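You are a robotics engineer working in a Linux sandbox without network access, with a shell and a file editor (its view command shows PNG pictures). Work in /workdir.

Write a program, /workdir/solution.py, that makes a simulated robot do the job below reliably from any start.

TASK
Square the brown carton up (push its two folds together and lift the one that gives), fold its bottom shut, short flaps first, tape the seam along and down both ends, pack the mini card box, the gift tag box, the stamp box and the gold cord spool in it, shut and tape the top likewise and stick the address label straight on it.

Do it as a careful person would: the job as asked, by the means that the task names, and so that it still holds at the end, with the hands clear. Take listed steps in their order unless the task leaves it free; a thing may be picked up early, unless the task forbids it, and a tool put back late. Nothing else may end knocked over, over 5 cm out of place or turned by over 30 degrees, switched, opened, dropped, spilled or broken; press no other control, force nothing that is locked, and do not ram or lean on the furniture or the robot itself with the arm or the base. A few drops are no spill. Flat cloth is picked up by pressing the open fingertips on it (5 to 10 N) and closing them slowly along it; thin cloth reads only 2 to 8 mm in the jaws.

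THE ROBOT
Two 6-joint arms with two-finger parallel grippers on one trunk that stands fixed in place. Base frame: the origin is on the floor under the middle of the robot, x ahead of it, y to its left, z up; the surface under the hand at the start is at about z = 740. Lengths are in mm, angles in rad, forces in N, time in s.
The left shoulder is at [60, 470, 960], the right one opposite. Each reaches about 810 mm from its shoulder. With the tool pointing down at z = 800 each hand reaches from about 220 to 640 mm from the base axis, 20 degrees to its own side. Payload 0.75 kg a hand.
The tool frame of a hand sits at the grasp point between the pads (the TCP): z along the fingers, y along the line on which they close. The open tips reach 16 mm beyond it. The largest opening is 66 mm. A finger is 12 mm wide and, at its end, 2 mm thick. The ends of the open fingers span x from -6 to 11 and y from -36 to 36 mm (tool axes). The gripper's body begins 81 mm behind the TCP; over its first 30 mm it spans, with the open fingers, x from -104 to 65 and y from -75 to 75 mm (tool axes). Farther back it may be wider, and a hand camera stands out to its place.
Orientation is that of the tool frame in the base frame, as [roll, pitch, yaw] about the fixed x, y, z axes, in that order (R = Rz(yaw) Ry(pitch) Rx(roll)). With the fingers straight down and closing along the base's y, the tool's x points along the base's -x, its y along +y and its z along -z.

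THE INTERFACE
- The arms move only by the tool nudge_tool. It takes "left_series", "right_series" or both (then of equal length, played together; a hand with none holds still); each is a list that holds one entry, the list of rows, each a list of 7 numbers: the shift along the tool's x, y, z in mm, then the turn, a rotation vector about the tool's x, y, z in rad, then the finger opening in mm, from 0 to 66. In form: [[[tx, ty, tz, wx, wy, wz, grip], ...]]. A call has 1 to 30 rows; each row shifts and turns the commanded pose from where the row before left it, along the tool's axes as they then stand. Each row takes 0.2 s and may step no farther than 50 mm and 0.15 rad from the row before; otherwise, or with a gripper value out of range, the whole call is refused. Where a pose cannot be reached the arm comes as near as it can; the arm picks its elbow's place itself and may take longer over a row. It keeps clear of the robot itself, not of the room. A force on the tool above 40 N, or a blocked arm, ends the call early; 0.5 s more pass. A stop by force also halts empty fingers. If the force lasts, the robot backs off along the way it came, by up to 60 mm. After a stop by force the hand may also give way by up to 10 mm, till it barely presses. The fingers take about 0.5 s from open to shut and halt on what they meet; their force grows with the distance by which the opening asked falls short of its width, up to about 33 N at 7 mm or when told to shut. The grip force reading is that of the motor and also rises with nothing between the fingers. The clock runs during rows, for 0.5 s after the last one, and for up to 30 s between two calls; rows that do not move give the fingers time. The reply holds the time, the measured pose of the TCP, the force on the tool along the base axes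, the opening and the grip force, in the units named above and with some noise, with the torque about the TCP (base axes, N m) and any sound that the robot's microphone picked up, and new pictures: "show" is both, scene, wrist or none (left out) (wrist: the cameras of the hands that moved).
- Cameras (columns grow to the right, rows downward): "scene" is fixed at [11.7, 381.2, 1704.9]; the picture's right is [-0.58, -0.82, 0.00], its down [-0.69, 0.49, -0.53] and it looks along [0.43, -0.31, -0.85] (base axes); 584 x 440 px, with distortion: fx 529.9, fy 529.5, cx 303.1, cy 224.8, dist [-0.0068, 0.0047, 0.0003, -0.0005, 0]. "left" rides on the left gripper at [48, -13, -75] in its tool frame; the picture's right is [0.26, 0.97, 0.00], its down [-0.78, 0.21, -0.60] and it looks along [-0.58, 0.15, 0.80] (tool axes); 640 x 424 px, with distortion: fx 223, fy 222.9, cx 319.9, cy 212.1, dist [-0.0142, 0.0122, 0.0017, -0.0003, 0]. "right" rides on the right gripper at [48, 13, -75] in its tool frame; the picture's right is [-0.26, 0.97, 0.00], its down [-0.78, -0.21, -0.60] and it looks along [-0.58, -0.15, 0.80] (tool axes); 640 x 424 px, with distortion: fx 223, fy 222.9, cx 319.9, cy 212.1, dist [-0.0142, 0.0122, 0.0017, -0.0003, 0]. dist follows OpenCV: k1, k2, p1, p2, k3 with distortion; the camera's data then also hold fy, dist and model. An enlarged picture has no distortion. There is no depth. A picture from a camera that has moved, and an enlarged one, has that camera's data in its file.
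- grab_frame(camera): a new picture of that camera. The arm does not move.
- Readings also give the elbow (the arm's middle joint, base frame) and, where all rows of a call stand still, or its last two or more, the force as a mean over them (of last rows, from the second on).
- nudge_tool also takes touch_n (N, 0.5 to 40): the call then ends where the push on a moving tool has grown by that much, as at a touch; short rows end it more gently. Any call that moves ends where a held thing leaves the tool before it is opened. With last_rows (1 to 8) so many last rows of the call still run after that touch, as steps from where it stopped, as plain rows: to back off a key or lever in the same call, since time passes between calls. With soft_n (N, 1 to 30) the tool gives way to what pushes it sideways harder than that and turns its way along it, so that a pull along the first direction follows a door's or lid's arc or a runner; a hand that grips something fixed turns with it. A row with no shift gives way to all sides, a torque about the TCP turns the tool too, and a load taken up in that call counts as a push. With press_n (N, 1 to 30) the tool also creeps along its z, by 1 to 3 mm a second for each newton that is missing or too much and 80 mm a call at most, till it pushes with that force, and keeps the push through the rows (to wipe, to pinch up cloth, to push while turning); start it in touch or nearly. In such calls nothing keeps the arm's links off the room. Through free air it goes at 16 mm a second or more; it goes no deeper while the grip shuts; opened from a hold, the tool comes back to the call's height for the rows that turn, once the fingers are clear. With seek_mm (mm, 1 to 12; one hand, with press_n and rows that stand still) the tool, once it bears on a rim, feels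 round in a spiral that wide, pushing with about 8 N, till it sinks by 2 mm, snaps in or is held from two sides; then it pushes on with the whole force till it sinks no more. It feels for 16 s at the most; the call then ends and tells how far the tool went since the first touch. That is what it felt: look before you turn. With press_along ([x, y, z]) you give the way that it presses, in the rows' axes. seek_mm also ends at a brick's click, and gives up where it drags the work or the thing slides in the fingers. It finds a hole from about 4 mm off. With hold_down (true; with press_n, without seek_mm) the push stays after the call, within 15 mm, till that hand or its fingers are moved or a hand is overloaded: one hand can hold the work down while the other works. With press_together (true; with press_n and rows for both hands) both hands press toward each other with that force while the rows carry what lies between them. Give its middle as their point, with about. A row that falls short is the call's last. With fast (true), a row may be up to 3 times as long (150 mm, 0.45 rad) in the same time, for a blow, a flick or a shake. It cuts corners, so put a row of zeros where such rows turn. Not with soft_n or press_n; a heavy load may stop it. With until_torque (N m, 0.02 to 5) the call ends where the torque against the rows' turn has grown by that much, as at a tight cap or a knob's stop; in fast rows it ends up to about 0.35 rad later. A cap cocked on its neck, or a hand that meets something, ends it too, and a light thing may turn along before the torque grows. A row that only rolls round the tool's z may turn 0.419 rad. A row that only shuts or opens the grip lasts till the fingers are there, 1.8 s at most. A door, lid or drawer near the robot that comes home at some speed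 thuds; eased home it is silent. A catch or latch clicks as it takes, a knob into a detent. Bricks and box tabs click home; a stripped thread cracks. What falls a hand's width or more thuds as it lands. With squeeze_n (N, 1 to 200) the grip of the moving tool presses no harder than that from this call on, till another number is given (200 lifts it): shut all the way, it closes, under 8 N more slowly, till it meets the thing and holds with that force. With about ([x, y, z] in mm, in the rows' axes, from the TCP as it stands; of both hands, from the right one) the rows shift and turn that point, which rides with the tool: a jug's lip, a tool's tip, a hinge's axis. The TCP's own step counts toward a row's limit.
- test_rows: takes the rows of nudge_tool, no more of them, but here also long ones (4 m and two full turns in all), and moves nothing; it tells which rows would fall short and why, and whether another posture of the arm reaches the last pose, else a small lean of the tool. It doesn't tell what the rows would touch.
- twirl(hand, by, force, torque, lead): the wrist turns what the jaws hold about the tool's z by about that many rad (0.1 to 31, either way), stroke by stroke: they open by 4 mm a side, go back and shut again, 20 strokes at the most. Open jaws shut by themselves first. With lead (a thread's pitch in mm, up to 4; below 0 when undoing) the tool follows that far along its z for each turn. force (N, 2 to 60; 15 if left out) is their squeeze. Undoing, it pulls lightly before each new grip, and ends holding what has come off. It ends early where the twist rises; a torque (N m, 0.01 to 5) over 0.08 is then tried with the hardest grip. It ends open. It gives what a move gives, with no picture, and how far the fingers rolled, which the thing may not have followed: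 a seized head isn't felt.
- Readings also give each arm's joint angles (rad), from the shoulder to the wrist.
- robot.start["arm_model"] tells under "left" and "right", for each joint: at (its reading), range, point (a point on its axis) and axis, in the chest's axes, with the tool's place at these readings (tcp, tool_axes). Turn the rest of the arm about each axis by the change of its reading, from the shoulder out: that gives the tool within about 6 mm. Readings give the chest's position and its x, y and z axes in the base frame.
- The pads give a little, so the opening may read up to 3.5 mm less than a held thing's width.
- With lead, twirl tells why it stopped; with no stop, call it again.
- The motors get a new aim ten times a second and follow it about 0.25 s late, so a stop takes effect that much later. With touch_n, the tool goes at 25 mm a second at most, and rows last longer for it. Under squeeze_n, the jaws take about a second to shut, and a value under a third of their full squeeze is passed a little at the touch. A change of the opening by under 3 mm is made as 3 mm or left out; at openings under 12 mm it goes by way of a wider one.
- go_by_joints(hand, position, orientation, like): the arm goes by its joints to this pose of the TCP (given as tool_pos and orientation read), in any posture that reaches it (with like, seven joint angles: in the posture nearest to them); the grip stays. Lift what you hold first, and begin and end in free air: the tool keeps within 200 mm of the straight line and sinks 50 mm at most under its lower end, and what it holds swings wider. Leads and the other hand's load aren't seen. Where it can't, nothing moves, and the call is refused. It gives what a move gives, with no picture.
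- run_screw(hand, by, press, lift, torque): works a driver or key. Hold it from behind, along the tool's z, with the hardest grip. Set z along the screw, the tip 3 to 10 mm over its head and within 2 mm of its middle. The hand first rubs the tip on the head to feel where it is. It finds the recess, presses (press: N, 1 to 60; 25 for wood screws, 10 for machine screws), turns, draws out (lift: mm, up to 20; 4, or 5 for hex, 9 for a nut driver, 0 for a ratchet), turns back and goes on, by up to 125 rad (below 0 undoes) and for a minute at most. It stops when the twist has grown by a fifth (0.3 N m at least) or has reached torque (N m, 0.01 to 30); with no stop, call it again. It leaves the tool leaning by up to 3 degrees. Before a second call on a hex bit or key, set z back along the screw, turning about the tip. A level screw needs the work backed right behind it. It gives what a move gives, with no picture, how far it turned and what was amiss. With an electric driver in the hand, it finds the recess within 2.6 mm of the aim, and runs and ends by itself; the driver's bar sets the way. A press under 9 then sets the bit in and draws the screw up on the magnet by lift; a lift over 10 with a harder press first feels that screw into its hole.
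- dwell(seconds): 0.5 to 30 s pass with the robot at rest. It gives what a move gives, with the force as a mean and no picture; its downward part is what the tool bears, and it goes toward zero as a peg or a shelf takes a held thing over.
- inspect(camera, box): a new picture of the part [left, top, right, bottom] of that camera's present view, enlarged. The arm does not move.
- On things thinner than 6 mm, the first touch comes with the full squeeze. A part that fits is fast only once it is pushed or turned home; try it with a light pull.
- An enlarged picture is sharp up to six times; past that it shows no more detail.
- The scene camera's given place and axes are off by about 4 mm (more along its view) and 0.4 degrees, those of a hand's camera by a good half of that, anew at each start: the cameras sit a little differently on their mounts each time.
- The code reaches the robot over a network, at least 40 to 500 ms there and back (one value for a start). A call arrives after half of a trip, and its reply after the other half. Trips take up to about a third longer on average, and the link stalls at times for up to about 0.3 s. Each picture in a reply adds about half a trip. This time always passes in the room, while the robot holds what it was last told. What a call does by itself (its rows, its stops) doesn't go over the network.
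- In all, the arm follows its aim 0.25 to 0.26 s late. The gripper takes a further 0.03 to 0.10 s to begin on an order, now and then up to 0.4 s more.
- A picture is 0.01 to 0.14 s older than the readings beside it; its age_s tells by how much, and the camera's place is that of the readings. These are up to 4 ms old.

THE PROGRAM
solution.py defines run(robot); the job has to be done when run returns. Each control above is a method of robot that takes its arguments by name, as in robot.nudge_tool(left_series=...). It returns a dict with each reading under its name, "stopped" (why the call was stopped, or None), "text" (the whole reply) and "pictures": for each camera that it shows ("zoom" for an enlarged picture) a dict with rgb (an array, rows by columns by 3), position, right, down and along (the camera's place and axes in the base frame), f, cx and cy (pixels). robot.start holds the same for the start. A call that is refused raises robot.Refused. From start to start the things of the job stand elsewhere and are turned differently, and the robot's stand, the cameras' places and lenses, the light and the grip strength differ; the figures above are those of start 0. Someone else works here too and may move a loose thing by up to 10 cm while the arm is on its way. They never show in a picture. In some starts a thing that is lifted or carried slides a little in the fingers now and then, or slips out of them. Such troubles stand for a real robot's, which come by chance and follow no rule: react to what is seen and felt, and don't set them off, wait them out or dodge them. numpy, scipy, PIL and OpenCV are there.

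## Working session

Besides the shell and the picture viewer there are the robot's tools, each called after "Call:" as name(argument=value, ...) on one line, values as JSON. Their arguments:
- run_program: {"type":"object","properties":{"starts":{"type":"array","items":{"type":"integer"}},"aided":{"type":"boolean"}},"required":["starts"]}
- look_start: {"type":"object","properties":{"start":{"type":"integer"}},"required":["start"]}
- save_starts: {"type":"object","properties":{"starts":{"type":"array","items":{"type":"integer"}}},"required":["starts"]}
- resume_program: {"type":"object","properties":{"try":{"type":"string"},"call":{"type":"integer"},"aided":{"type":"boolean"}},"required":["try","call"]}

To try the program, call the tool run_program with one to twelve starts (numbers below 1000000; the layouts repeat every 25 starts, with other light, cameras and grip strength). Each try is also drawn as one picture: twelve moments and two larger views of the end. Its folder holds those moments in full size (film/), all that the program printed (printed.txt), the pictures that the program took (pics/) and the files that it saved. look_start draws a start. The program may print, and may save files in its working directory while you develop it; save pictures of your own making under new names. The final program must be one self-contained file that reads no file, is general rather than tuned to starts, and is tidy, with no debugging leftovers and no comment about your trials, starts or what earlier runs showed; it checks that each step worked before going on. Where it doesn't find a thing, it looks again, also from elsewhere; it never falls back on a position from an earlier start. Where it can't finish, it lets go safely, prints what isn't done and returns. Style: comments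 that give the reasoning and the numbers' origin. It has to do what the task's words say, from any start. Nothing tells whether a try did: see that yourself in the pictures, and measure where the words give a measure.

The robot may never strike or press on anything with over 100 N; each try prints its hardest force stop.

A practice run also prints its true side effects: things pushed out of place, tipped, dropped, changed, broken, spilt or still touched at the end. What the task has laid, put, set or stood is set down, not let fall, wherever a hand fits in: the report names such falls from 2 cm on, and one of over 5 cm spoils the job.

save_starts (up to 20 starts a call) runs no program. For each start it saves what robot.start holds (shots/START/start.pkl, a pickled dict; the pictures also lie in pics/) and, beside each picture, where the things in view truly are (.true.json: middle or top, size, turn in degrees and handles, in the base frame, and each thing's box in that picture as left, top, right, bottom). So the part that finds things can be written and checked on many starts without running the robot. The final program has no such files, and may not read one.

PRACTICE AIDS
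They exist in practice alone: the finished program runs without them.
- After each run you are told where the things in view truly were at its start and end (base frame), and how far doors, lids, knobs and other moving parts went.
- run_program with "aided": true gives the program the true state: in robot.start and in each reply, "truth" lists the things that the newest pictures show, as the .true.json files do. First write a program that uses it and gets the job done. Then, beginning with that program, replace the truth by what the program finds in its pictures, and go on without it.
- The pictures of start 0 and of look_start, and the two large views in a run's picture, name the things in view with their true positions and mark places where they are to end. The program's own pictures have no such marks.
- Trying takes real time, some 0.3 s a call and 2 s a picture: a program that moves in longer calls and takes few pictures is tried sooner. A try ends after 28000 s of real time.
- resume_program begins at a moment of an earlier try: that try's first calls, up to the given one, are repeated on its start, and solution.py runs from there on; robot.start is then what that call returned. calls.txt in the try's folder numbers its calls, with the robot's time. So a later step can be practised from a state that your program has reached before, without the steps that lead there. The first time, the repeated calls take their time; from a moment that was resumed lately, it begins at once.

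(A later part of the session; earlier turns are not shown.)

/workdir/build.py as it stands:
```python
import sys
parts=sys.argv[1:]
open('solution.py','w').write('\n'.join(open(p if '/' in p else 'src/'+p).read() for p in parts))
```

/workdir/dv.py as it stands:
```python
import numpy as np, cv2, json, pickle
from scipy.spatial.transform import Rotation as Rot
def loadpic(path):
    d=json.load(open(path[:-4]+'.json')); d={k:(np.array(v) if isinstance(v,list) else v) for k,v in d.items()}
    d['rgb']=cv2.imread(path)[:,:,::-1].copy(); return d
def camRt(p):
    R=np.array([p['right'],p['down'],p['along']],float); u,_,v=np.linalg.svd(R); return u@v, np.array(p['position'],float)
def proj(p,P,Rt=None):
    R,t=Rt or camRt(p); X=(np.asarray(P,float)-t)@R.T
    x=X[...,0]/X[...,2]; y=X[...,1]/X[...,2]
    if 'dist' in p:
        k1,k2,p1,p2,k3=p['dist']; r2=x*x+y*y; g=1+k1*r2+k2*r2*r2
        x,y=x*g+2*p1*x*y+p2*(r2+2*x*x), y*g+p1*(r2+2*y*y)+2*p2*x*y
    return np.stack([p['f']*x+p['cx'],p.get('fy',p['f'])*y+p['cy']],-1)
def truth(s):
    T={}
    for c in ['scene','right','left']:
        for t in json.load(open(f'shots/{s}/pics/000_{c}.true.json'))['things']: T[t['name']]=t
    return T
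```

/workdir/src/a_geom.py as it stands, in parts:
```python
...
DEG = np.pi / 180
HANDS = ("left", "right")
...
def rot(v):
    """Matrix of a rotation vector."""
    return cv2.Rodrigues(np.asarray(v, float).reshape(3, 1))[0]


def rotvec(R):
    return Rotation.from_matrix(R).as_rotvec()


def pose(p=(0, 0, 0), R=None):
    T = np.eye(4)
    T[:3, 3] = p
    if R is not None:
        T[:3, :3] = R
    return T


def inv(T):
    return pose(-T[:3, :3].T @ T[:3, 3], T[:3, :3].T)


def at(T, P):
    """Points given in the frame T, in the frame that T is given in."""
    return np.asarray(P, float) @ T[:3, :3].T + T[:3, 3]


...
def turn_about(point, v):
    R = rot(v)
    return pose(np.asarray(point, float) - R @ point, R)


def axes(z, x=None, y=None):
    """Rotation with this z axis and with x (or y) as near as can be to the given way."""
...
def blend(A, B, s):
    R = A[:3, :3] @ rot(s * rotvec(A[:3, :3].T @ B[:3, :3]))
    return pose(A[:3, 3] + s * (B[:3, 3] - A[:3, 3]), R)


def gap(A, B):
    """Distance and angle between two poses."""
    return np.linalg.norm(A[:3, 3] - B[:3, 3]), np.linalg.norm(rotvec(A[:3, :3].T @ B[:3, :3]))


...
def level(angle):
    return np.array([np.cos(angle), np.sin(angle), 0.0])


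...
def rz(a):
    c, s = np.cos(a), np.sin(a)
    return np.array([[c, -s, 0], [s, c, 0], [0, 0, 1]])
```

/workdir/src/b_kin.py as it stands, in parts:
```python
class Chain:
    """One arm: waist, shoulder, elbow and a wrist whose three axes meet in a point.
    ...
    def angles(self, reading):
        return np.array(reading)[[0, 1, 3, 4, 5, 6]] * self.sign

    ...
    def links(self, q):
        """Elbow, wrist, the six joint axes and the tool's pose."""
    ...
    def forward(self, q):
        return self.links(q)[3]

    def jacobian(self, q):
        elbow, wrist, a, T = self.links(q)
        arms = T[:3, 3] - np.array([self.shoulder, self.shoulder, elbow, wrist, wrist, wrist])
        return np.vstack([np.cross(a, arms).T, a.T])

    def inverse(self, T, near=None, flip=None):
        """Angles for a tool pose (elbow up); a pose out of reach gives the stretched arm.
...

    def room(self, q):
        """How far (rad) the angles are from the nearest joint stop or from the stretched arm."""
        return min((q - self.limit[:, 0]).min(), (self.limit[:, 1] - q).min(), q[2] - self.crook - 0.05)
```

View /workdir/v/a.png

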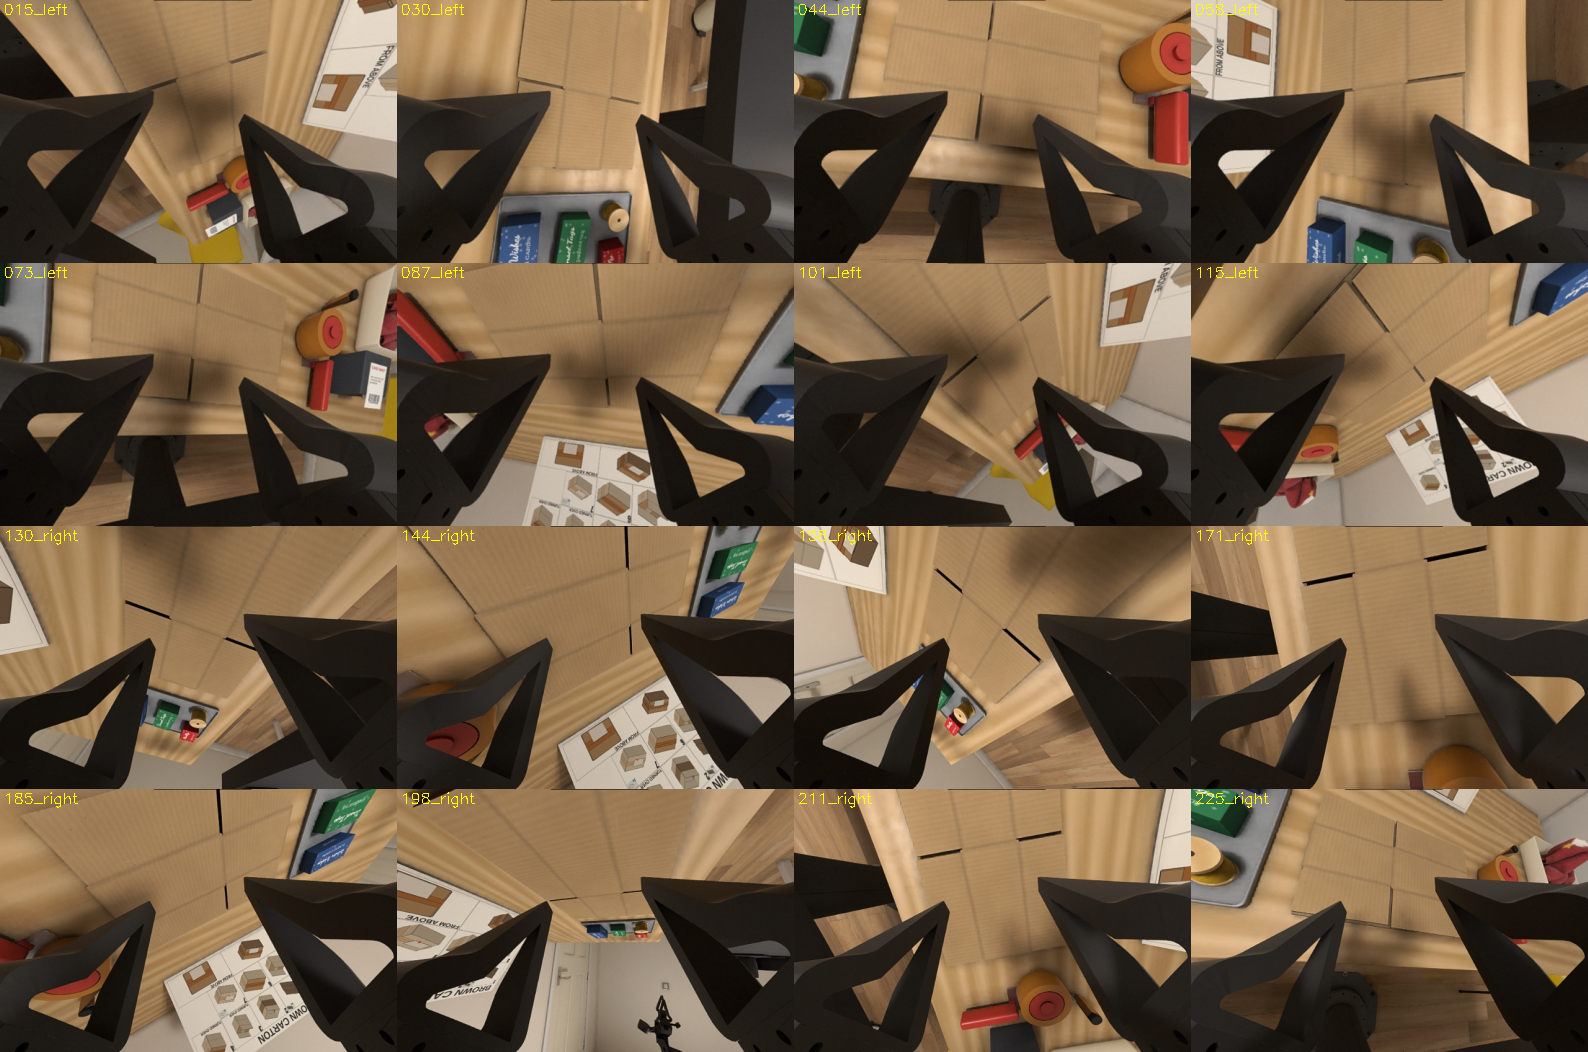

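```bash
cd /workdir; cat > calfit.py <<'EOF'
import sys,pickle
exec(open('src/a_geom.py').read()); exec(open('src/b_kin.py').read())
from dv import camRt, proj
run=sys.argv[1]
D=pickle.load(open(f'runs/{run}/cal.pkl','rb')); T={t['name']:t for t in D['truth']}
T.update({t['name']:t for t in D['start']['truth']})
c=T['brown carton']; C=pose(c['centre'],rz(c['yaw']*DEG))
st=2.0
gx,gy=np.meshgrid(np.arange(200,800,st),np.arange(-450,650,st),indexing='ij')
P=np.stack([gx,gy,740+0*gx],-1); L=at(inv(C),P)
on=(L[...,0]>-110)&(L[...,0]<272)&(abs(L[...,1])<131)
P[...,2]=np.where(on,np.where(L[...,0]<50,746+(L[...,0]+110)/160*6,752),740)
sc=D['scene']
def samp(img,uv): return cv2.remap(img,uv[...,0].astype('f4'),uv[...,1].astype('f4'),cv2.INTER_LINEAR,borderValue=0)
def woodish(rgb):
    r,g,b=[rgb[...,i].astype('f4')+1 for i in range(3)]
    return (r/g>1.1)&(r/g<1.55)&(g/b>1.15)&(g/b<2.0)
O=samp(sc['rgb'],proj(sc,P))
m0=ndimage.binary_erosion(ndimage.binary_closing(woodish(O),iterations=3),iterations=3)
# table edge
edge={'005_start10':322,'005_start4':205}.get(run,250)
m0&=(gx>edge)
cv2.imwrite('v/o.png',np.hstack([O[:,:,::-1],np.dstack([m0*255]*3).astype('u1')]))
def hp(g,m,s):
    m=m.astype('f4'); B=lambda a,s:cv2.GaussianBlur(a,(0,0),s)
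    lo=B(g*m,s)/(B(m,s)+1e-3); hi=B(g*m,s*3)/(B(m,s*3)+1e-3)
    return lo-hi
g0=np.log(O.astype('f4').mean(-1)+10)
fm={}
for h in HANDS:
    st_=np.median([l['pic']['rgb'].mean(-1) for l in D['log'] if l['h']==h],axis=0)
    mx=np.percentile([l['pic']['rgb'][...,0].astype('f4')-l['pic']['rgb'][...,2] for l in D['log'] if l['h']==h],90,axis=0)
    fm[h]=~ndimage.binary_dilation(mx<25,iterations=4); fm[h][:3]=0; fm[h][:,:3]=0; fm[h][:,-3:]=0
H0={s:hp(g0,m0,s) for s in (5,3,1.6,1.0)}
def align(pic,h,R,t,scales):
    img=np.log(pic['rgb'].astype('f4').mean(-1)+10)
    ok=(fm[h]&ndimage.binary_erosion(ndimage.binary_closing(woodish(pic['rgb']),iterations=5),iterations=2)).astype('f4')
    for s in scales:
        for it in range(8):
            Xc=(P-t)@R.T; uv=proj(pic,P,(R,t)); m=(samp(ok,uv)>0.99)&m0&(Xc[...,2]>50)&(np.hypot(Xc[...,0],Xc[...,1])<2*Xc[...,2])&(np.linalg.norm(Xc,axis=-1)<600)
            if m.sum()<500: return R,t,-1,None
            a=hp(samp(img,uv),m,s); b=hp(g0,m,s); mm=ndimage.binary_erosion(m,iterations=int(s+1))
            ga=np.gradient((a+b)/2,st); d=(P-t)[mm]; G=np.stack([ga[0][mm],ga[1][mm]],-1)
            G=np.c_[G,-(G*d[:,:2]).sum(1)/d[:,2]]
            J=np.c_[G,np.cross(d,G)]; r=(a-b)[mm]; sg=1.5*np.median(abs(r))+1e-4; w=1/(1+(r/(2*sg))**2)
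            Hh=(J*w[:,None]).T@J/sg**2/(4*s*s)
            x=np.linalg.solve(Hh+np.diag([1/25]*3+[1/0.03**2]*3),(J*w[:,None]).T@r/sg**2/(4*s*s))
            t=t+x[:3]; R=R@rot(x[3:]).T
    aa=np.clip(a[mm],-.06,.06); bb=np.clip(b[mm],-.06,.06)
    return R,t,np.corrcoef(aa,bb)[0,1],Hh
out=[]
for h in HANDS:
    prev=[np.zeros(3)]
    for l in D['log']:
        if l['h']!=h: continue
        R0,t0=camRt(l['pic']); r=l['r']; Tr=pose(r[h+'_tool_pos'],Rotation.from_euler('xyz',r[h+'_orientation']).as_matrix())
        best=None
        for k in range(8):
            w=np.median(prev,axis=0)+(np.random.randn(3)*0.035 if k else 0); Rw=rot(Tr[:3,:3]@w)
            res=align(l['pic'],h,R0@Rw.T,Tr[:3,3]+Rw@(t0-Tr[:3,3]),(5,3,1.6,1.0))
            if best is None or res[2]>best[2]: best=res
            if best[2]>0.75: break
        R,t,q,Hh=best; dR=R.T@R0; w=Tr[:3,:3].T@rotvec(dR); tcp=t+dR@(Tr[:3,3]-t0)
        if q>0.7: prev.append(w)
        print(h,'%.2f'%q,'rot(tool)',np.round(w/DEG,1),'dTCP',np.round(tcp-Tr[:3,3],1),flush=True)
        out.append(dict(h=h,R=R,t=t,q=q,H=Hh,r=r,T=l['T'],R0=R0,t0=t0))
pickle.dump(dict(out=out,model=D['start']['arm_model'],chest=D['start']['chest position']),open(f'v/{run}.pkl','wb'))
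EOF
export OMP_NUM_THREADS=1; (timeout 550 python3 calfit.py 005_start10 > v/c10.txt &  timeout 550 python3 calfit.py 005_start4 > v/c4.txt; wait); paste v/c10.txt v/c4.txt | sed 's/rot(tool)//g; s/dTCP//g'
```

```text
left 0.60  [ 2.1 -0.5 -4.3]  [ 5.9  9.1 -6.1]	left 0.45  [-4.2 -5.   8.1]  [-5.9 18.6 -4.7]
left 0.55  [-0.9 -0.6 -4.3]  [ 2.4 -3.2  1. ]	left 0.73  [-3.6  1.8  5.8]  [ 4.6 -0.4  1.3]
left 0.63  [ 1.9 -1.5 -2.7]  [ 1.1  0.5 -6.9]	left 0.63  [ 0.1 -3.3  8.3]  [-7.7  2.8 -9.1]
left 0.78  [ 0.5  3.1 -2.9]  [ 2.6 -0.1  0.2]	left 0.64  [1.4 3.4 6.4]  [ 4.6 -6.5  2. ]
left 0.63  [ 3.6 -0.6 -3.3]  [10.5 -0.1  5.8]	left 0.77  [ 1.7 -2.9  8.7]  [-1.6 -2.2 -1.3]
left 0.68  [-0.7  3.5 -1.8]  [3.8 0.2 7.3]	left 0.76  [-2.6  3.5  7.3]  [ 4.9 -4.8  4.1]
left 0.78  [ 1.4  2.1 -3.9]  [5.2 0.6 2.2]	left 0.75  [-2.6  3.5  7.1]  [ 5.4 -3.8  3.6]
left 0.78  [ 0.2  0.6 -4.6]  [ 7.1  4.1 -3.5]	left 0.76  [-2.4  3.7  6.9]  [ 5.3 -2.8  2.1]
left 0.44  [-0.8  1.8 -4.6]  [ -6.3  12.9 -12.9]	left 0.77  [-2.8  3.1  6.3]  [ 5.7 -1.2  2.5]
left 0.53  [ 0.6  3.7 -2.8]  [11.9  2.3  9.3]	left 0.76  [-3.5  1.6  8.9]  [ 4.3 -4.   3.4]
left 0.81  [-1.   3.1 -2.1]  [ 1.3 -0.3 -1.4]	left 0.73  [-3.  -1.4  9.9]  [ -3.3 -10.5   4.5]
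left 0.79  [ 1.5  0.4 -4.5]  [10.1  3.8 -1.8]	left 0.72  [-0.3  1.8 10.7]  [-0.9  0.3 -4.8]
left 0.64  [-0.9 -1.7 -3.7]  [ 3.9  1.2 -1.1]	left 0.75  [-3.3  1.2  9.4]  [ 3.6 -5.6  4.5]
left 0.66  [ 0.1 -1.6 -3.2]  [ 0.4 -0.8 -4. ]	left 0.77  [ 0.1 -2.7  9.8]  [-4.4 -2.2 -2.4]
left 0.60  [ 1.4 -0.9 -3.7]  [  2.5   2.6 -10. ]	left 0.72  [0.5 3.1 8.9]  [ 5.1 -4.5  0.8]
left 0.58  [ 1.4 -1.2 -3.9]  [ 3.   1.5 -4.5]	left 0.74  [-4.1  0.7  9.2]  [-16.2   1.4 -11.5]
left 0.33  [-1.9  0.2 -4. ]  [ 14.  -14.8   7.1]	left 0.73  [ 0.1 -3.1  8.8]  [-7.3  2.5 -9.3]
left 0.68  [ 2.2  0.3 -2.5]  [ 1.3 -1.9 -6.7]	left 0.76  [-1.1 -1.6 10.5]  [-7.7  0.2 -4.7]
left 0.45  [-2.1  0.4 -4.4]  [-1.6 -8.2  5.4]	left 0.33  [-2.9  3.4  7.5]  [ 10.4 -16.1   8.9]
left 0.46  [-1.  -0.6 -4.2]  [ 14.7 -13.    7.2]	left 0.70  [-2.3  3.5  5.7]  [ 4.2 -0.7 -0.9]
left 0.65  [ 1.4  0.7 -3.7]  [-0.4 -1.4 -9.9]	left 0.61  [-2.3 -3.6  7.2]  [ -8.4   2.5 -10.8]
left 0.62  [ 2.8  1.5 -3. ]  [ 2.1 10.9 -4.7]	left 0.75  [-2.5 -3.3  7.8]  [-3.   3.1 -5.9]
left 0.53  [-1.1 -0.6 -3.5]  [-3.1 -8.9  5.7]	left 0.68  [-2.4 -3.6  6.4]  [-5.2  1.6 -9.3]
left 0.71  [ 2.8  1.4 -2.3]  [ 3.1  2.9 -8.9]	left 0.76  [ 1.2 -1.5 10. ]  [-6.3 -2.7 -4.4]
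right 0.76  [ 4.4 -1.4 -3.1]  [ -1.7   3.5 -10.3]	right 0.71  [ 0.7 -1.7 -4.5]  [-1.4  8.6 -7.2]
right 0.78  [ 4.8  1.  -1.9]  [-0.6  4.6 -7.8]	right 0.81  [ 1.6  1.5 -4. ]  [-3.   8.2 -4.5]
right 0.73  [ 3.6  3.5 -1.8]  [-0.1  5.4 -5.3]	right 0.78  [ 1.2  1.8 -3.4]  [-1.4  6.3 -5. ]
right 0.75  [ 2.2  2.1 -4.6]  [-3.1  3.5 -4.6]	right 0.71  [ 1.3 -1.4 -4.2]  [-1.7  7.8 -6.8]
right 0.69  [-0.7 -5.1 -1.7]  [ -2.8   4.2 -15.6]	right 0.78  [-1.4 -1.6 -3.5]  [ 0.4  7.  -7.4]
right 0.77  [ 3.3 -3.1 -3.4]  [-0.3  4.6 -7.9]	right 0.81  [ 1.   2.3 -3.6]  [-2.7  7.  -3.9]
right 0.36  [ -4.9   0.1 -10.4]  [-29.4  -4.5 -14.4]	right 0.70  [-0.2 -1.8 -4.5]  [-1.8  8.  -6.1]
right 0.78  [ 5.7 -0.2 -1.2]  [-3.4 14.  -2.5]	right 0.68  [-0.7  1.7 -4.7]  [-2.1  6.1 -6.2]
right 0.82  [ 4.2  0.1 -4.3]  [-6.2 14.2 -1. ]	right 0.80  [ 1.7  1.1 -4.3]  [-2.6  7.7 -4.4]
right 0.64  [ 0.7  4.7 -2. ]  [ 0.6  6.  -1.9]	right 0.75  [-0.4  1.7 -3.5]  [ 1.4  5.8 -4.5]
right 0.81  [ 4.7 -2.6 -2.3]  [-1.3 13.9 -2.9]	right 0.74  [-0.5 -1.9 -4.2]  [-1.9  6.5 -7.5]
right 0.49  [-2.6 -3.3 -3.4]  [  0.3   2.5 -10.9]	right 0.72  [-1.2 -1.7 -4. ]  [-0.2  8.  -5.6]
right 0.79  [ 5.5  1.  -1.8]  [-2.9 14.1 -1.8]	right 0.74  [-1.8 -1.5 -3.8]  [-0.4  6.1 -6.5]
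right 0.73  [-2.9 -1.9 -4.2]  [-0.   2.3 -7.7]	right 0.71  [-0.   0.9 -4.5]  [-0.4  7.9 -3.9]
right 0.69  [ 1.7 -4.  -4. ]  [ 1.   8.5 -5.5]	right 0.70  [ 1.  -0.9 -4.5]  [-5.1  9.9 -3.4]
right 0.62  [ 0.8 -5.3 -1.9]  [ 2.4  7.9 -7.4]	right 0.74  [-0.3  1.6 -4.5]  [-2.3  9.  -2.9]
right 0.59  [ 0.8  4.6 -2.6]  [ 0.5  7.  -1. ]	right 0.72  [ 1.6  1.6 -2.9]  [-1.9  6.9 -7.8]
right 0.72  [ 2.   2.6 -4.4]  [-4.6  1.  -8.1]	right 0.73  [ 1.6  1.3 -3.4]  [-1.3  6.  -6. ]
right 0.32  [ 6.5 -7.9 -3.1]  [16.6 29.6 -1.7]	right 0.66  [ 1.6 -0.4 -4.3]  [-2.3  6.  -7.7]
right 0.64  [-1.8 -3.2 -3.9]  [ 1.6  3.2 -7. ]	right 0.74  [ 1.9  0.7 -3.6]  [-2.3  6.2 -6.7]
right 0.50  [-3.7 -1.5 -3.1]  [ 2.9  2.6 -7. ]	right 0.72  [ 0.7  0.7 -4.9]  [-3.8  8.2 -4.3]
right 0.74  [ 3.7 -1.9 -3.9]  [-1.9  2.6 -8.7]	right 0.69  [-0.  -2.6 -3.5]  [-2.7  7.  -8.8]
right 0.39  [-3.5  2.4 -2.5]  [10.1 -6.8 -3.1]	right 0.68  [ 1.  -1.1 -4.4]  [-1.2  6.1 -6. ]
right 0.70  [ 0.8  5.4 -1.9]  [-4.4 13.5 -0.4]	right 0.78  [ 1.7  0.7 -4.4]  [-2.6  7.6 -4.9]/workdir/calfit.py:14: RuntimeWarning: overflow encountered in cast
  def samp(img,uv): return cv2.remap(img,uv[...,0].astype('f4'),uv[...,1].astype('f4'),cv2.INTER_LINEAR,borderValue=0)
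/workdir/calfit.py:14: RuntimeWarning: overflow encountered in cast
  def samp(img,uv): return cv2.remap(img,uv[...,0].astype('f4'),uv[...,1].astype('f4'),cv2.INTER_LINEAR,borderValue=0)
```

```bash
cd /workdir; cat > calmod.py <<'EOF'
import sys,pickle
exec(open('src/a_geom.py').read()); exec(open('src/b_kin.py').read())
np.set_printoptions(linewidth=200,suppress=True,precision=2)
def grav(ch,q):
    e,w,a,T=ch.links(q); s=ch.shoulder
    ms=[(0.8,s+0.7*(e-s),1),(0.33,e+0.5*(w-e),2),(0.42,e+0.85*(w-e),3),(0.12,w+45*T[:3,2],4),(0.55,w+115*T[:3,2]-15*T[:3,0],5)]
    piv=[s,s,e,w,w,w]
    return np.array([sum(np.cross(c-piv[j],[0,0,-9.81*m])@a[j] for m,c,k in ms if k>=j)/1000 for j in range(6)])
for run in ['005_start10','005_start4']:
    D=pickle.load(open(f'v/{run}.pkl','rb'))
    ch={h:Chain(D['model'][h],np.array(D['chest'])) for h in HANDS}
    O=[o for o in D['out'] if o['q']>0.6]
    for o in D['out']:
        h=o['h']; r=o['r']; Tr=pose(r[h+'_tool_pos'],Rotation.from_euler('xyz',r[h+'_orientation']).as_matrix())
        o['qr']=ch[h].inverse(Tr,ch[h].angles(r[h+'_joint angles'])); o['mount']=inv(Tr)@pose(o['t0'],o['R0'].T); o['g']=grav(ch[h],o['qr'])
        o['qc']=ch[h].inverse(o['T'],o['qr']); J=ch[h].jacobian(o['qr']); o['tau']=J.T@np.r_[np.array(r[h+'_ft_force'])/1000,r[h+'_moment']]
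    for name,use in [('offs',[0]),('offs+flex',[0,1]),('offs+flex+play',[0,1,2])]:
        def err(x,o):
            k=HANDS.index(o['h']); p=x[7+24*k:31+24*k]
            q=o['qr']+p[:6]+(p[12:18]*o['g'] if 1 in use else 0)+(p[18:24]*np.tanh(o['g']/0.03) if 2 in use else 0)
            C=ch[o['h']].forward(q)@o['mount']@pose(p[6:9],rot(p[9:12]))
            c0=np.array([450,0,740]); G=turn_about(c0,x[3:6]); t=at(G,c0+(C[:3,3]-c0)*(1+x[6]))+x[:3]; R=G[:3,:3]@C[:3,:3]
            return np.r_[t-o['t'],rotvec(R@o['R'])]
        sig=np.r_[[6]*3,[.01]*3,.005,np.tile(np.r_[[.1]*6,[2]*3,[.005]*3,[.03]*6,[.02]*6],2)]
        for o in O:
            cov=np.linalg.inv(o['H'])*4+np.diag([.3**2]*3+[.001**2]*3); o['W']=np.linalg.cholesky(np.linalg.inv(cov)).T
        f=lambda x:np.r_[np.concatenate([o['W']@err(x,o) for o in O]),x/sig]
        s=least_squares(f,np.zeros(55),x_scale=sig,loss='soft_l1',max_nfev=30)
        E=np.array([err(s.x,o) for o in O])
        print(run,name,'cost %.0f'%s.cost,'med',np.median(abs(E[:,:3]),0),np.median(abs(E[:,3:]),0)/DEG,'glob',s.x[:3],s.x[3:6]/DEG,round(s.x[6],4))
        for k in range(2):
            p=s.x[7+24*k:31+24*k]; print('    off',p[:6]/DEG,'mount',p[6:9],p[9:12]/DEG,'flex',p[12:18]/DEG if 1 in use else '','play',p[18:]/DEG if 2 in use else '')
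    for h in HANDS:
        A=[o for o in D['out'] if o['h']==h]
        for j in range(6):
            y=np.array([o['qr'][j]-o['qc'][j] for o in A]); M=np.array([[1,o['g'][j],o['tau'][j]] for o in A]); c=np.linalg.lstsq(M,y,rcond=None)[0]
            print(h,j,'sag deg: const,g,tau',c/DEG,'res %.3f'%((y-M@c).std()/DEG),'y sd %.2f'%(y.std()/DEG),'tau sd %.2f'%M[:,2].std(),'g range %.2f %.2f'%(M[:,1].min(),M[:,1].max())) if run[-1]=='0' else 0
EOF
OMP_NUM_THREADS=1 python3 calmod.py
```

```text
005_start10 offs cost 355 med [0.42 0.66 0.88] [0.07 0.06 0.08] glob [ 0.74 -4.25  4.48] [-0.11 -0.85 -0.57] -0.0018
    off [ 1.54  0.18  0.46 -3.57 -0.14 -0.82] mount [ 0.04 -0.04  2.14] [ 0.4  -0.02 -0.03] flex  play 
    off [ 1.7   0.97 -0.2  -3.64 -2.91 -0.24] mount [ 2.08 -1.84  2.03] [-0.29 -0.07 -0.07] flex  play 
005_start10 offs+flex cost 340 med [0.36 0.73 0.49] [0.06 0.07 0.08] glob [ 1.89 -4.11  5.11] [-0.08 -0.98 -0.6 ] -0.0029
    off [ 1.49  0.34 -0.   -3.63 -0.32 -0.89] mount [ 0.18 -0.02  2.31] [ 0.44 -0.01 -0.02] flex [-0.   -0.03  0.18  0.33  0.71  0.18] play 
    off [ 1.74  0.69  0.68 -3.6  -2.88 -0.2 ] mount [ 1.99 -1.79  1.85] [-0.28 -0.08 -0.07] flex [-0.    0.03 -0.23  0.33  0.19 -0.03] play 
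005_start10 offs+flex+play cost 336 med [0.36 0.71 0.49] [0.07 0.06 0.08] glob [ 2.06 -4.2   5.11] [-0.08 -0.99 -0.61] -0.0029
    off [ 1.49  0.32  0.29 -3.65 -0.39 -0.9 ] mount [ 0.13 -0.    2.25] [ 0.44 -0.02 -0.03] flex [ 0.   -0.03  0.09  0.2   0.31 -0.15] play [-0.    0.01  0.01 -0.    0.19  0.03]
    off [ 1.75  0.66  0.97 -3.57 -2.88 -0.21] mount [ 1.96 -1.79  1.81] [-0.29 -0.08 -0.07] flex [-0.    0.04 -0.34  0.11 -0.21 -0.47] play [0.   0.03 0.04 0.07 0.07 0.04]
left 0 sag deg: const,g,tau [ 0.    0.   -0.02] res 0.270 y sd 0.27 tau sd 0.88 g range 0.00 0.00
left 1 sag deg: const,g,tau [ 5.21 -0.55  0.41] res 0.521 y sd 0.68 tau sd 0.72 g range 6.38 9.06
left 2 sag deg: const,g,tau [-0.62  0.3   0.11] res 0.185 y sd 0.37 tau sd 2.52 g range 3.02 3.71
left 3 sag deg: const,g,tau [ 0.    1.15 -0.43] res 0.207 y sd 0.37 tau sd 0.21 g range -0.36 0.44
left 4 sag deg: const,g,tau [0.03 0.7  0.02] res 0.201 y sd 0.23 tau sd 2.16 g range -0.19 0.38
left 5 sag deg: const,g,tau [-0.    2.2   3.54] res 0.297 y sd 0.46 tau sd 0.10 g range -0.06 0.05
right 0 sag deg: const,g,tau [-0.02  0.    0.05] res 0.270 y sd 0.28 tau sd 1.09 g range 0.00 0.00
right 1 sag deg: const,g,tau [ 3.53 -0.32 -0.16] res 0.475 y sd 0.61 tau sd 0.75 g range 5.59 8.99
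right 2 sag deg: const,g,tau [ 0.86 -0.12  0.19] res 0.209 y sd 0.55 tau sd 2.75 g range 2.67 3.61
right 3 sag deg: const,g,tau [ 0.1   0.98 -0.09] res 0.164 y sd 0.30 tau sd 0.33 g range -0.44 0.47
right 4 sag deg: const,g,tau [-0.    1.05 -0.04] res 0.170 y sd 0.25 tau sd 2.12 g range -0.30 0.33
right 5 sag deg: const,g,tau [-0.    0.34  2.87] res 0.207 y sd 0.30 tau sd 0.07 g range -0.04 0.04
005_start4 offs cost 291 med [0.53 0.57 0.53] [0.09 0.11 0.05] glob [-0.13 -1.12  3.45] [-0.43 -0.44 -0.02] 0.0037
    off [-1.35  0.85 -0.27  3.98 -0.72  5.82] mount [ 2.95 -1.61 -1.4 ] [-0.05  0.03  0.  ] flex  play 
    off [ 0.8   0.83 -0.47 -1.76 -0.99 -2.28] mount [ 0.92 -2.69  4.23] [0.08 0.19 0.1 ] flex  play 
005_start4 offs+flex cost 272 med [0.46 0.58 0.43] [0.09 0.11 0.05] glob [-1.04 -2.13  3.87] [-0.46 -0.44 -0.07] -0.0016
    off [-1.23  0.25  0.39  4.02 -0.79  5.87] mount [ 2.71 -1.47 -2.02] [-0.    0.07  0.01] flex [ 0.    0.05 -0.12  0.69  0.49 -0.12] play 
    off [ 0.8   1.84 -0.75 -1.73 -0.93 -2.38] mount [ 0.85 -1.93  2.01] [0.07 0.17 0.1 ] flex [-0.   -0.08 -0.05 -0.34 -0.19  0.05] play 
005_start4 offs+flex+play cost 251 med [0.45 0.43 0.4 ] [0.08 0.1  0.05] glob [-0.69 -3.77  5.11] [-0.59 -0.48 -0.06] 0.002
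    off [-1.14  0.43 -0.03  3.99 -0.82  5.97] mount [ 2.61 -1.65 -1.31] [-0.02  0.1   0.06] flex [-0.    0.03  0.04  1.05  0.9  -1.12] play [ 0.    0.02 -0.   -0.04 -0.09  0.02]
    off [ 0.85  1.75 -0.3  -1.68 -0.97 -2.29] mount [ 0.81 -3.09  4.62] [0.08 0.2  0.1 ] flex [ 0.   -0.08 -0.19 -0.31 -0.08 -0.63] play [-0.    0.07 -0.01  0.    0.01  0.05]
```

```bash
cd /workdir
python3 - <<'EOF'
import re
s=open('/workdir/src/b_kin.py').read()
s=s.replace('''    def room(self, q):''','''    def weight(self, q, load=None):
        """Torque of gravity about each joint (N m); load is (kg, point in the tool frame)."""
        elbow, wrist, a, T = self.links(q)
        s = self.shoulder
        # Masses (kg) of an arm of this build, each with the last joint that carries it.
        parts = [(0.8, s + 0.7 * (elbow - s), 1), (0.8, elbow + 0.35 * (wrist - elbow), 2),
                 (0.3, elbow + 0.85 * (wrist - elbow), 3), (0.4, wrist + 45 * T[:3, 2], 4),
                 (0.7, wrist + 115 * T[:3, 2] - 10 * T[:3, 0], 5)]
        if load is not None:
            parts.append((load[0], at(T, load[1]), 5))
        pivots = np.array([s, s, elbow, wrist, wrist, wrist])
        torque = np.zeros(6)
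        for mass, centre, last in parts:
            d = centre - pivots[:last + 1]
            torque[:last + 1] += 9.81e-3 * mass * (d[:, 0] * a[:last + 1, 1] - d[:, 1] * a[:last + 1, 0])
        return torque

    def room(self, q):''')
open('/workdir/src/b_kin.py','w').write(s)
EOF
cat > src/x_sag.py <<'EOF'
import pickle
def run(robot):
    S=robot.start; log=[]; rng=np.random.default_rng(2)
    ch={h:Chain(S['arm_model'][h],np.array(S['chest position'])) for h in HANDS}
    down=axes(-Z,x=-X); cmd={}; Q={}
    for h in HANDS:
        cmd[h]=pose([330,ch[h].side*400,1050],down)
        robot.go_by_joints(hand=h,position=cmd[h][:3,3].tolist(),orientation=Rotation.from_matrix(down).as_euler('xyz').tolist())
        Q[h]=ch[h].inverse(cmd[h],flip=False)
    for k in range(70):
        ser={}; prev={}
        n=int(rng.integers(6,14))
        for h in HANDS:
            sd=ch[h].side
            while True:
                if k%2: Tg=pose(cmd[h][:3,3]+rng.normal(0,15,3),cmd[h][:3,:3]@rot(rng.normal(0,.05,3)))
                else:
                    az=rng.uniform(-np.pi,np.pi); tilt=rng.uniform(0,60)*DEG
                    Tg=pose([rng.uniform(280,560),sd*rng.uniform(130,450),rng.uniform(900,1080)],axes(level(az)*np.sin(tilt)-Z*np.cos(tilt),x=level(np.pi+rng.uniform(-1.5,1.5))))
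                d,a=gap(cmd[h],Tg)
                if d/n>45 or a/n>0.14: continue
                q=Q[h]; ok=True; qs=[]; Ts=[blend(cmd[h],Tg,(i+1)/n) for i in range(n)]
                for T in Ts:
                    q=ch[h].inverse(T,q); qs.append(q); ok&=ch[h].room(q)>0.1 and q[4]>0.3
                if ok: break
            rows=[]; A=cmd[h]
            for T in Ts:
                Dl=inv(A)@T; rows.append(Dl[:3,3].tolist()+rotvec(Dl[:3,:3]).tolist()+[66]); A=T
            ser[h+'_series']=[rows]; prev[h]=[Q[h]]+qs; cmd[h]=Tg; Q[h]=q
        r=robot.nudge_tool(**ser); r2=robot.dwell(seconds=0.5)
        for h in HANDS: log.append(dict(h=h,qs=np.array(prev[h]),q=ch[h].angles(r[h+'_joint angles']),q2=ch[h].angles(r2[h+'_joint angles']),g=ch[h].weight(Q[h]),stop=r['stopped'],t=r['time_s'],n=n))
    pickle.dump(log,open('sag.pkl','wb'))
EOF
python3 build.py a_geom.py b_kin.py x_sag.py
```

```text
(no output)
```

Call:
run_program(starts=[1,2])

```text
start 1: the program ran to its end; ended at 266 s after 142 calls; force stops 0; side effects: none; picture: runs/006_start1/film.png
truly, at the start (base frame, mm): brown carton middle [378.0, 127.0, 742.0], turned -97.0 degrees; mini card box middle [526.0, 371.0, 761.0], turned -96.0 degrees; brown carton inside top [334.0, 132.0, 823.0], turned -97.0 degrees; gift tag box middle [436.0, 378.0, 758.0], turned -101.0 degrees; stamp box middle [355.0, 438.0, 759.0], turned -94.0 degrees; gold cord spool middle [342.0, 344.0, 761.0], turned 82.0 degrees; address label middle [331.0, -429.0, 815.0], turned -70.0 degrees; brown carton back bottom flap middle [267.0, -20.0, 751.0], turned to 0.0 degrees (shut 90.0, open 0.0); brown carton back wall middle [358.0, -32.0, 751.0], turned to 178.0 degrees (shut 90.0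, open 0.0); brown carton front bottom flap middle [287.0, 138.0, 742.0], turned to 0.0 degrees (shut 90.0, open 0.0); brown carton back top flap middle [448.0, -44.0, 751.0], turned to 0.0 degrees (shut 90.0, open 0.0); brown carton left bottom flap middle [295.0, 168.0, 748.0], turned to 0.0 degrees (shut 90.0, open 0.0); brown carton left wall middle [382.0, 157.0, 748.0], turned to 2.0 degrees (shut 90.0, open 0.0); goods tray middle [437.0, 383.0, 745.0], turned -98.0 degrees; brown carton front top flap middle [469.0, 115.0, 742.0], turned to 0.0 degrees (shut 90.0, open 0.0); brown carton left top flap middle [469.0, 145.0, 748.0], turned to 0.0 degrees (shut 90.0, open 0.0)
truly, at the end (base frame, mm): brown carton middle [378.0, 127.0, 742.0], turned -97.0 degrees; mini card box middle [526.0, 371.0, 761.0], turned -96.0 degrees; brown carton inside top [334.0, 132.0, 823.0], turned -97.0 degrees; gift tag box middle [436.0, 378.0, 758.0], turned -101.0 degrees; stamp box middle [355.0, 438.0, 759.0], turned -94.0 degrees; gold cord spool middle [342.0, 344.0, 761.0], turned 82.0 degrees; address label middle [331.0, -429.0, 815.0], turned -70.0 degrees; red tape gun middle [420.0, -217.0, 769.0], turned 1.0 degrees; goods tray middle [437.0, 383.0, 745.0], turned -98.0 degrees; brown carton left top flap middle [469.0, 145.0, 748.0], turned to 0.0 degrees (shut 90.0, open 0.0); brown carton left wall middle [382.0, 157.0, 748.0], turned to 2.0 degrees (shut 90.0, open 0.0); brown carton back top flap middle [448.0, -44.0, 751.0], turned to 0.0 degrees (shut 90.0, open 0.0); label feeder middle [355.0, -420.0, 777.0], turned -70.0 degrees; brown carton front top flap middle [469.0, 115.0, 742.0], turned to 0.0 degrees (shut 90.0, open 0.0); brown carton back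 wall middle [358.0, -32.0, 751.0], turned to 178.0 degrees (shut 90.0, open 0.0); brown carton left bottom flap middle [295.0, 168.0, 748.0], turned to 0.0 degrees (shut 90.0, open 0.0)
truly, parts that move: brown carton back bottom flap turns from 90 (shut) to 0 (open) degrees: 0 at the start, 0 to 0 on the way, 0 at the end; brown carton back wall turns from 90 (shut) to 0 (open) degrees: 178 at the start, 178 to 178 on the way, 178 at the end; brown carton front bottom flap turns from 90 (shut) to 0 (open) degrees: 0 at the start, 0 to 0 on the way, 0 at the end; brown carton back top flap turns from 90 (shut) to 0 (open) degrees: 0 at the start, 0 to 0 on the way, 0 at the end; brown carton left bottom flap turns from 90 (shut) to 0 (open) degrees: 0 at the start, 0 to 0 on the way, 0 at the end; brown carton left wall turns from 90 (shut) to 0 (open) degrees: 2 at the start, 2 to 2 on the way, 2 at the end; brown carton front top flap turns from 90 (shut) to 0 (open) degrees: 0 at the start, 0 to 0 on the way, 0 at the end; brown carton left top flap turns from 90 (shut) to 0 (open) degrees: 0 at the start, 0 to 0 on the way, 0 at the end

start 2: the program ran to its end; ended at 247 s after 142 calls; force stops 0; side effects: none; picture: runs/006_start2/film.png
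truly, at the start (base frame, mm): brown carton middle [469.0, -43.0, 742.0], turned -76.0 degrees; mini card box middle [532.0, 256.0, 761.0], turned -88.0 degrees; brown carton inside top [426.0, -54.0, 823.0], turned -76.0 degrees; gift tag box middle [442.0, 252.0, 758.0], turned -93.0 degrees; stamp box middle [354.0, 300.0, 759.0], turned -86.0 degrees; gold cord spool middle [354.0, 205.0, 761.0], turned 90.0 degrees; address label middle [381.0, -545.0, 815.0], turned -81.0 degrees; brown carton front bottom flap middle [381.0, -66.0, 742.0], turned to 0.0 degrees (shut 90.0, open 0.0); brown carton left bottom flap middle [377.0, -36.0, 748.0], turned to 0.0 degrees (shut 90.0, open 0.0); brown carton back bottom flap middle [420.0, -221.0, 751.0], turned to 0.0 degrees (shut 90.0, open 0.0); brown carton left wall middle [462.0, -14.0, 748.0], turned to 2.0 degrees (shut 90.0, open 0.0); brown carton back wall middle [509.0, -198.0, 751.0], turned to 178.0 degrees (shut 90.0, open 0.0); brown carton left top flap middle [546.0, 7.0, 748.0], turned to 0.0 degrees (shut 90.0, open 0.0); brown carton front top flap middle [558.0, -21.0, 742.0], turned to 0.0 degrees (shut 90.0, open 0.0); brown carton back top flap middle [597.0, -176.0, 751.0], turned to 0.0 degrees (shut 90.0, open 0.0); red tape gun middle [451.0, -383.0, 769.0], turned 4.0 degrees
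truly, at the end (base frame, mm): brown carton middle [469.0, -43.0, 742.0], turned -76.0 degrees; mini card box middle [532.0, 256.0, 761.0], turned -88.0 degrees; brown carton inside top [426.0, -54.0, 823.0], turned -76.0 degrees; gift tag box middle [442.0, 252.0, 758.0], turned -93.0 degrees; stamp box middle [354.0, 300.0, 759.0], turned -86.0 degrees; gold cord spool middle [354.0, 205.0, 761.0], turned 90.0 degrees; address label middle [381.0, -545.0, 815.0], turned -81.0 degrees; brown carton back bottom flap middle [420.0, -221.0, 751.0], turned to 0.0 degrees (shut 90.0, open 0.0); goods tray middle [442.0, 257.0, 745.0], turned -90.0 degrees; brown carton back wall middle [509.0, -198.0, 751.0], turned to 178.0 degrees (shut 90.0, open 0.0); red tape gun middle [451.0, -383.0, 769.0], turned 4.0 degrees; brown carton back top flap middle [597.0, -176.0, 751.0], turned to 0.0 degrees (shut 90.0, open 0.0); brown carton front bottom flap middle [381.0, -66.0, 742.0], turned to 0.0 degrees (shut 90.0, open 0.0); brown carton left bottom flap middle [377.0, -36.0, 748.0], turned to 0.0 degrees (shut 90.0, open 0.0); brown carton left wall middle [462.0, -14.0, 748.0], turned to 2.0 degrees (shut 90.0, open 0.0); brown carton front top flap middle [558.0, -21.0, 742.0], turned to 0.0 degrees (shut 90.0, open 0.0)
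truly, parts that move: brown carton front bottom flap turns from 90 (shut) to 0 (open) degrees: 0 at the start, 0 to 0 on the way, 0 at the end; brown carton left bottom flap turns from 90 (shut) to 0 (open) degrees: 0 at the start, 0 to 0 on the way, 0 at the end; brown carton back bottom flap turns from 90 (shut) to 0 (open) degrees: 0 at the start, 0 to 0 on the way, 0 at the end; brown carton left wall turns from 90 (shut) to 0 (open) degrees: 2 at the start, 2 to 2 on the way, 2 at the end; brown carton back wall turns from 90 (shut) to 0 (open) degrees: 178 at the start, 178 to 178 on the way, 178 at the end; brown carton left top flap turns from 90 (shut) to 0 (open) degrees: 0 at the start, 0 to 0 on the way, 0 at the end; brown carton front top flap turns from 90 (shut) to 0 (open) degrees: 0 at the start, 0 to 0 on the way, 0 at the end; brown carton back top flap turns from 90 (shut) to 0 (open) degrees: 0 at the start, 0 to 0 on the way, 0 at the end
```

```bash
cd /workdir; cat > sagfit.py <<'EOF'
import pickle,numpy as np
np.set_printoptions(linewidth=200,suppress=True,precision=3)
DEG=np.pi/180
for run in ['006_start1','006_start2']:
    L=pickle.load(open(f'runs/{run}/sag.pkl','rb'))
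    dt=np.diff([l['t'] for l in L[::2]]); n=np.array([l['n'] for l in L[::2]][1:]); print('extra time',np.percentile(dt-n*.2,[10,50,90,100]),set(l['stop'] for l in L))
    for h in ['left','right']:
        A=[l for l in L if l['h']==h]
        for j in range(6):
            best=None
            for f in np.arange(0.1,1.0,0.03)*DEG:
                s=0;S=[]
                for l in A:
                    for d in np.diff(l['qs'][:,j]): s=np.clip(s+d,-f,f)
                    S.append(s)
                y=np.array([l['q2'][j]-l['qs'][-1][j] for l in A])+np.array(S); M=np.array([[l['g'][j]] for l in A])
                c=np.linalg.lstsq(M,y,rcond=None)[0]; e=(y-M@c)[1:]
                if best is None or np.sqrt((e**2).mean())<best[0]: best=(np.sqrt((e**2).mean()),f,c,e.mean())
            print(run,h,j,'res %.3f fric %.2f'%(best[0]/DEG,best[1]/DEG),'deg/Nm',best[2]/DEG,'mean %.3f'%(best[3]/DEG),'late %.3f'%(np.std([l['q2'][j]-l['q'][j] for l in A])/DEG))
EOF
python3 sagfit.py
```

```text
extra time [1.88 1.9  2.   2.1 ] {None}
006_start1 left 0 res 0.154 fric 0.28 deg/Nm [0.] mean -0.080 late 0.050
006_start1 left 1 res 0.228 fric 0.61 deg/Nm [0.114] mean -0.016 late 0.106
006_start1 left 2 res 0.269 fric 0.49 deg/Nm [0.124] mean 0.005 late 0.175
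006_start1 left 3 res 0.342 fric 0.10 deg/Nm [1.017] mean 0.168 late 0.189
006_start1 left 4 res 0.277 fric 0.10 deg/Nm [0.503] mean 0.148 late 0.132
006_start1 left 5 res 0.345 fric 0.25 deg/Nm [2.089] mean 0.087 late 0.113
006_start1 right 0 res 0.178 fric 0.34 deg/Nm [0.] mean -0.029 late 0.049
006_start1 right 1 res 0.362 fric 0.61 deg/Nm [0.149] mean 0.022 late 0.106
006_start1 right 2 res 0.534 fric 0.55 deg/Nm [-0.004] mean -0.012 late 0.150
006_start1 right 3 res 0.269 fric 0.10 deg/Nm [0.817] mean -0.118 late 0.148
006_start1 right 4 res 0.525 fric 0.19 deg/Nm [0.033] mean 0.421 late 0.130
006_start1 right 5 res 0.326 fric 0.34 deg/Nm [8.012] mean -0.068 late 0.089
extra time [1.6 1.6 1.7 1.8] {None}
006_start2 left 0 res 0.161 fric 0.22 deg/Nm [0.] mean -0.083 late 0.040
006_start2 left 1 res 0.248 fric 0.64 deg/Nm [0.122] mean -0.016 late 0.090
006_start2 left 2 res 0.237 fric 0.52 deg/Nm [0.124] mean -0.000 late 0.181
006_start2 left 3 res 0.317 fric 0.10 deg/Nm [0.819] mean 0.177 late 0.148
006_start2 left 4 res 0.218 fric 0.10 deg/Nm [0.444] mean 0.078 late 0.146
006_start2 left 5 res 0.270 fric 0.34 deg/Nm [1.183] mean 0.063 late 0.109
006_start2 right 0 res 0.148 fric 0.28 deg/Nm [0.] mean -0.036 late 0.028
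006_start2 right 1 res 0.334 fric 0.64 deg/Nm [0.158] mean 0.020 late 0.093
006_start2 right 2 res 0.488 fric 0.49 deg/Nm [-0.008] mean -0.009 late 0.150
006_start2 right 3 res 0.249 fric 0.10 deg/Nm [0.793] mean -0.141 late 0.150
006_start2 right 4 res 0.513 fric 0.13 deg/Nm [0.176] mean 0.417 late 0.159
006_start2 right 5 res 0.278 fric 0.34 deg/Nm [7.656] mean -0.066 late 0.095
```

```bash
cd /workdir; cat > sagfit2.py <<'EOF'
import pickle
exec(open('src/a_geom.py').read()); exec(open('src/b_kin.py').read())
np.set_printoptions(linewidth=200,suppress=True,precision=1)
L=pickle.load(open(f'runs/006_start1/sag.pkl','rb')); S=pickle.load(open('shots/1/start.pkl','rb'))
for h in HANDS:
    ch=Chain(S['arm_model'][h],np.array(S['chest position']))
    A=[l for l in L if l['h']==h]; E=[]
    for l in A:
        Tc=ch.forward(l['qs'][-1]); T=ch.forward(l['q2']); E.append(np.r_[T[:3,3]-Tc[:3,3],rotvec(T[:3,:3]@Tc[:3,:3].T)/DEG])
    E=np.array(E); print(h); print(E.reshape(-1,7,6).mean(1)); print('late',np.array([(l['q2']-l['q'])/DEG for l in A[10:16]]).round(2).tolist())
EOF
python3 sagfit2.py
```

```text
left
[[ -0.8   0.6  -8.5   0.8   1.1  -0. ]
 [ -2.    1.6  -9.5   0.9   1.2  -0.2]
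 [ -3.    1.9  -9.5   0.9   1.1  -0.3]
 [ -1.8   1.8 -10.9   0.9   1.6  -0.1]
 [ -2.2   0.7 -10.3   0.8   1.5  -0.3]
 [ -2.3   0.8 -13.2   0.9   1.7  -0.1]
 [ -2.2   1.3 -10.3   1.1   1.5  -0.2]
 [ -2.9   1.8  -8.9   0.6   1.5  -0.3]
 [ -4.    2.7 -11.8   1.2   1.7  -0.1]
 [ -2.6   1.2  -7.8   0.8   1.5  -0.2]]
late [[-0.06, 0.0, 0.0, 0.29, 0.11, -0.17], [0.0, 0.0, 0.0, 0.0, 0.11, 0.0], [0.0, 0.17, -0.23, -0.4, 0.11, 0.0], [0.0, 0.0, 0.0, 0.0, 0.0, 0.0], [0.0, 0.23, -0.29, 0.0, 0.23, 0.0], [0.0, 0.0, -0.11, 0.0, 0.0, -0.11]]
right
[[ -1.2  -1.5  -9.6  -0.4   1.4  -0.2]
 [ -1.9  -1.5  -7.8  -0.7   1.3  -0. ]
 [ -1.7  -1.3  -6.6  -0.5   1.2   0.2]
 [  0.1  -2.6 -10.8  -1.1   1.6  -0. ]
 [  0.   -0.2  -7.2  -1.    1.    0.3]
 [ -0.4  -0.3 -11.2  -1.3   1.4   0. ]
 [  0.2  -0.3  -6.4  -0.3   1.3   0.3]
 [  0.7  -0.3  -6.3  -0.4   1.6   0.1]
 [ -0.6  -1.   -9.4  -1.1   1.5   0. ]
 [  2.1   1.  -10.   -0.8   1.6   0.4]]
late [[0.0, 0.0, 0.0, 0.0, 0.0, 0.11], [0.0, 0.0, 0.0, 0.0, -0.11, 0.0], [0.0, 0.23, -0.34, -0.29, 0.11, 0.0], [0.0, 0.11, 0.0, 0.0, 0.0, 0.0], [0.0, 0.29, -0.17, 0.46, 0.4, -0.4], [0.0, 0.0, 0.11, 0.0, -0.11, 0.0]]
```

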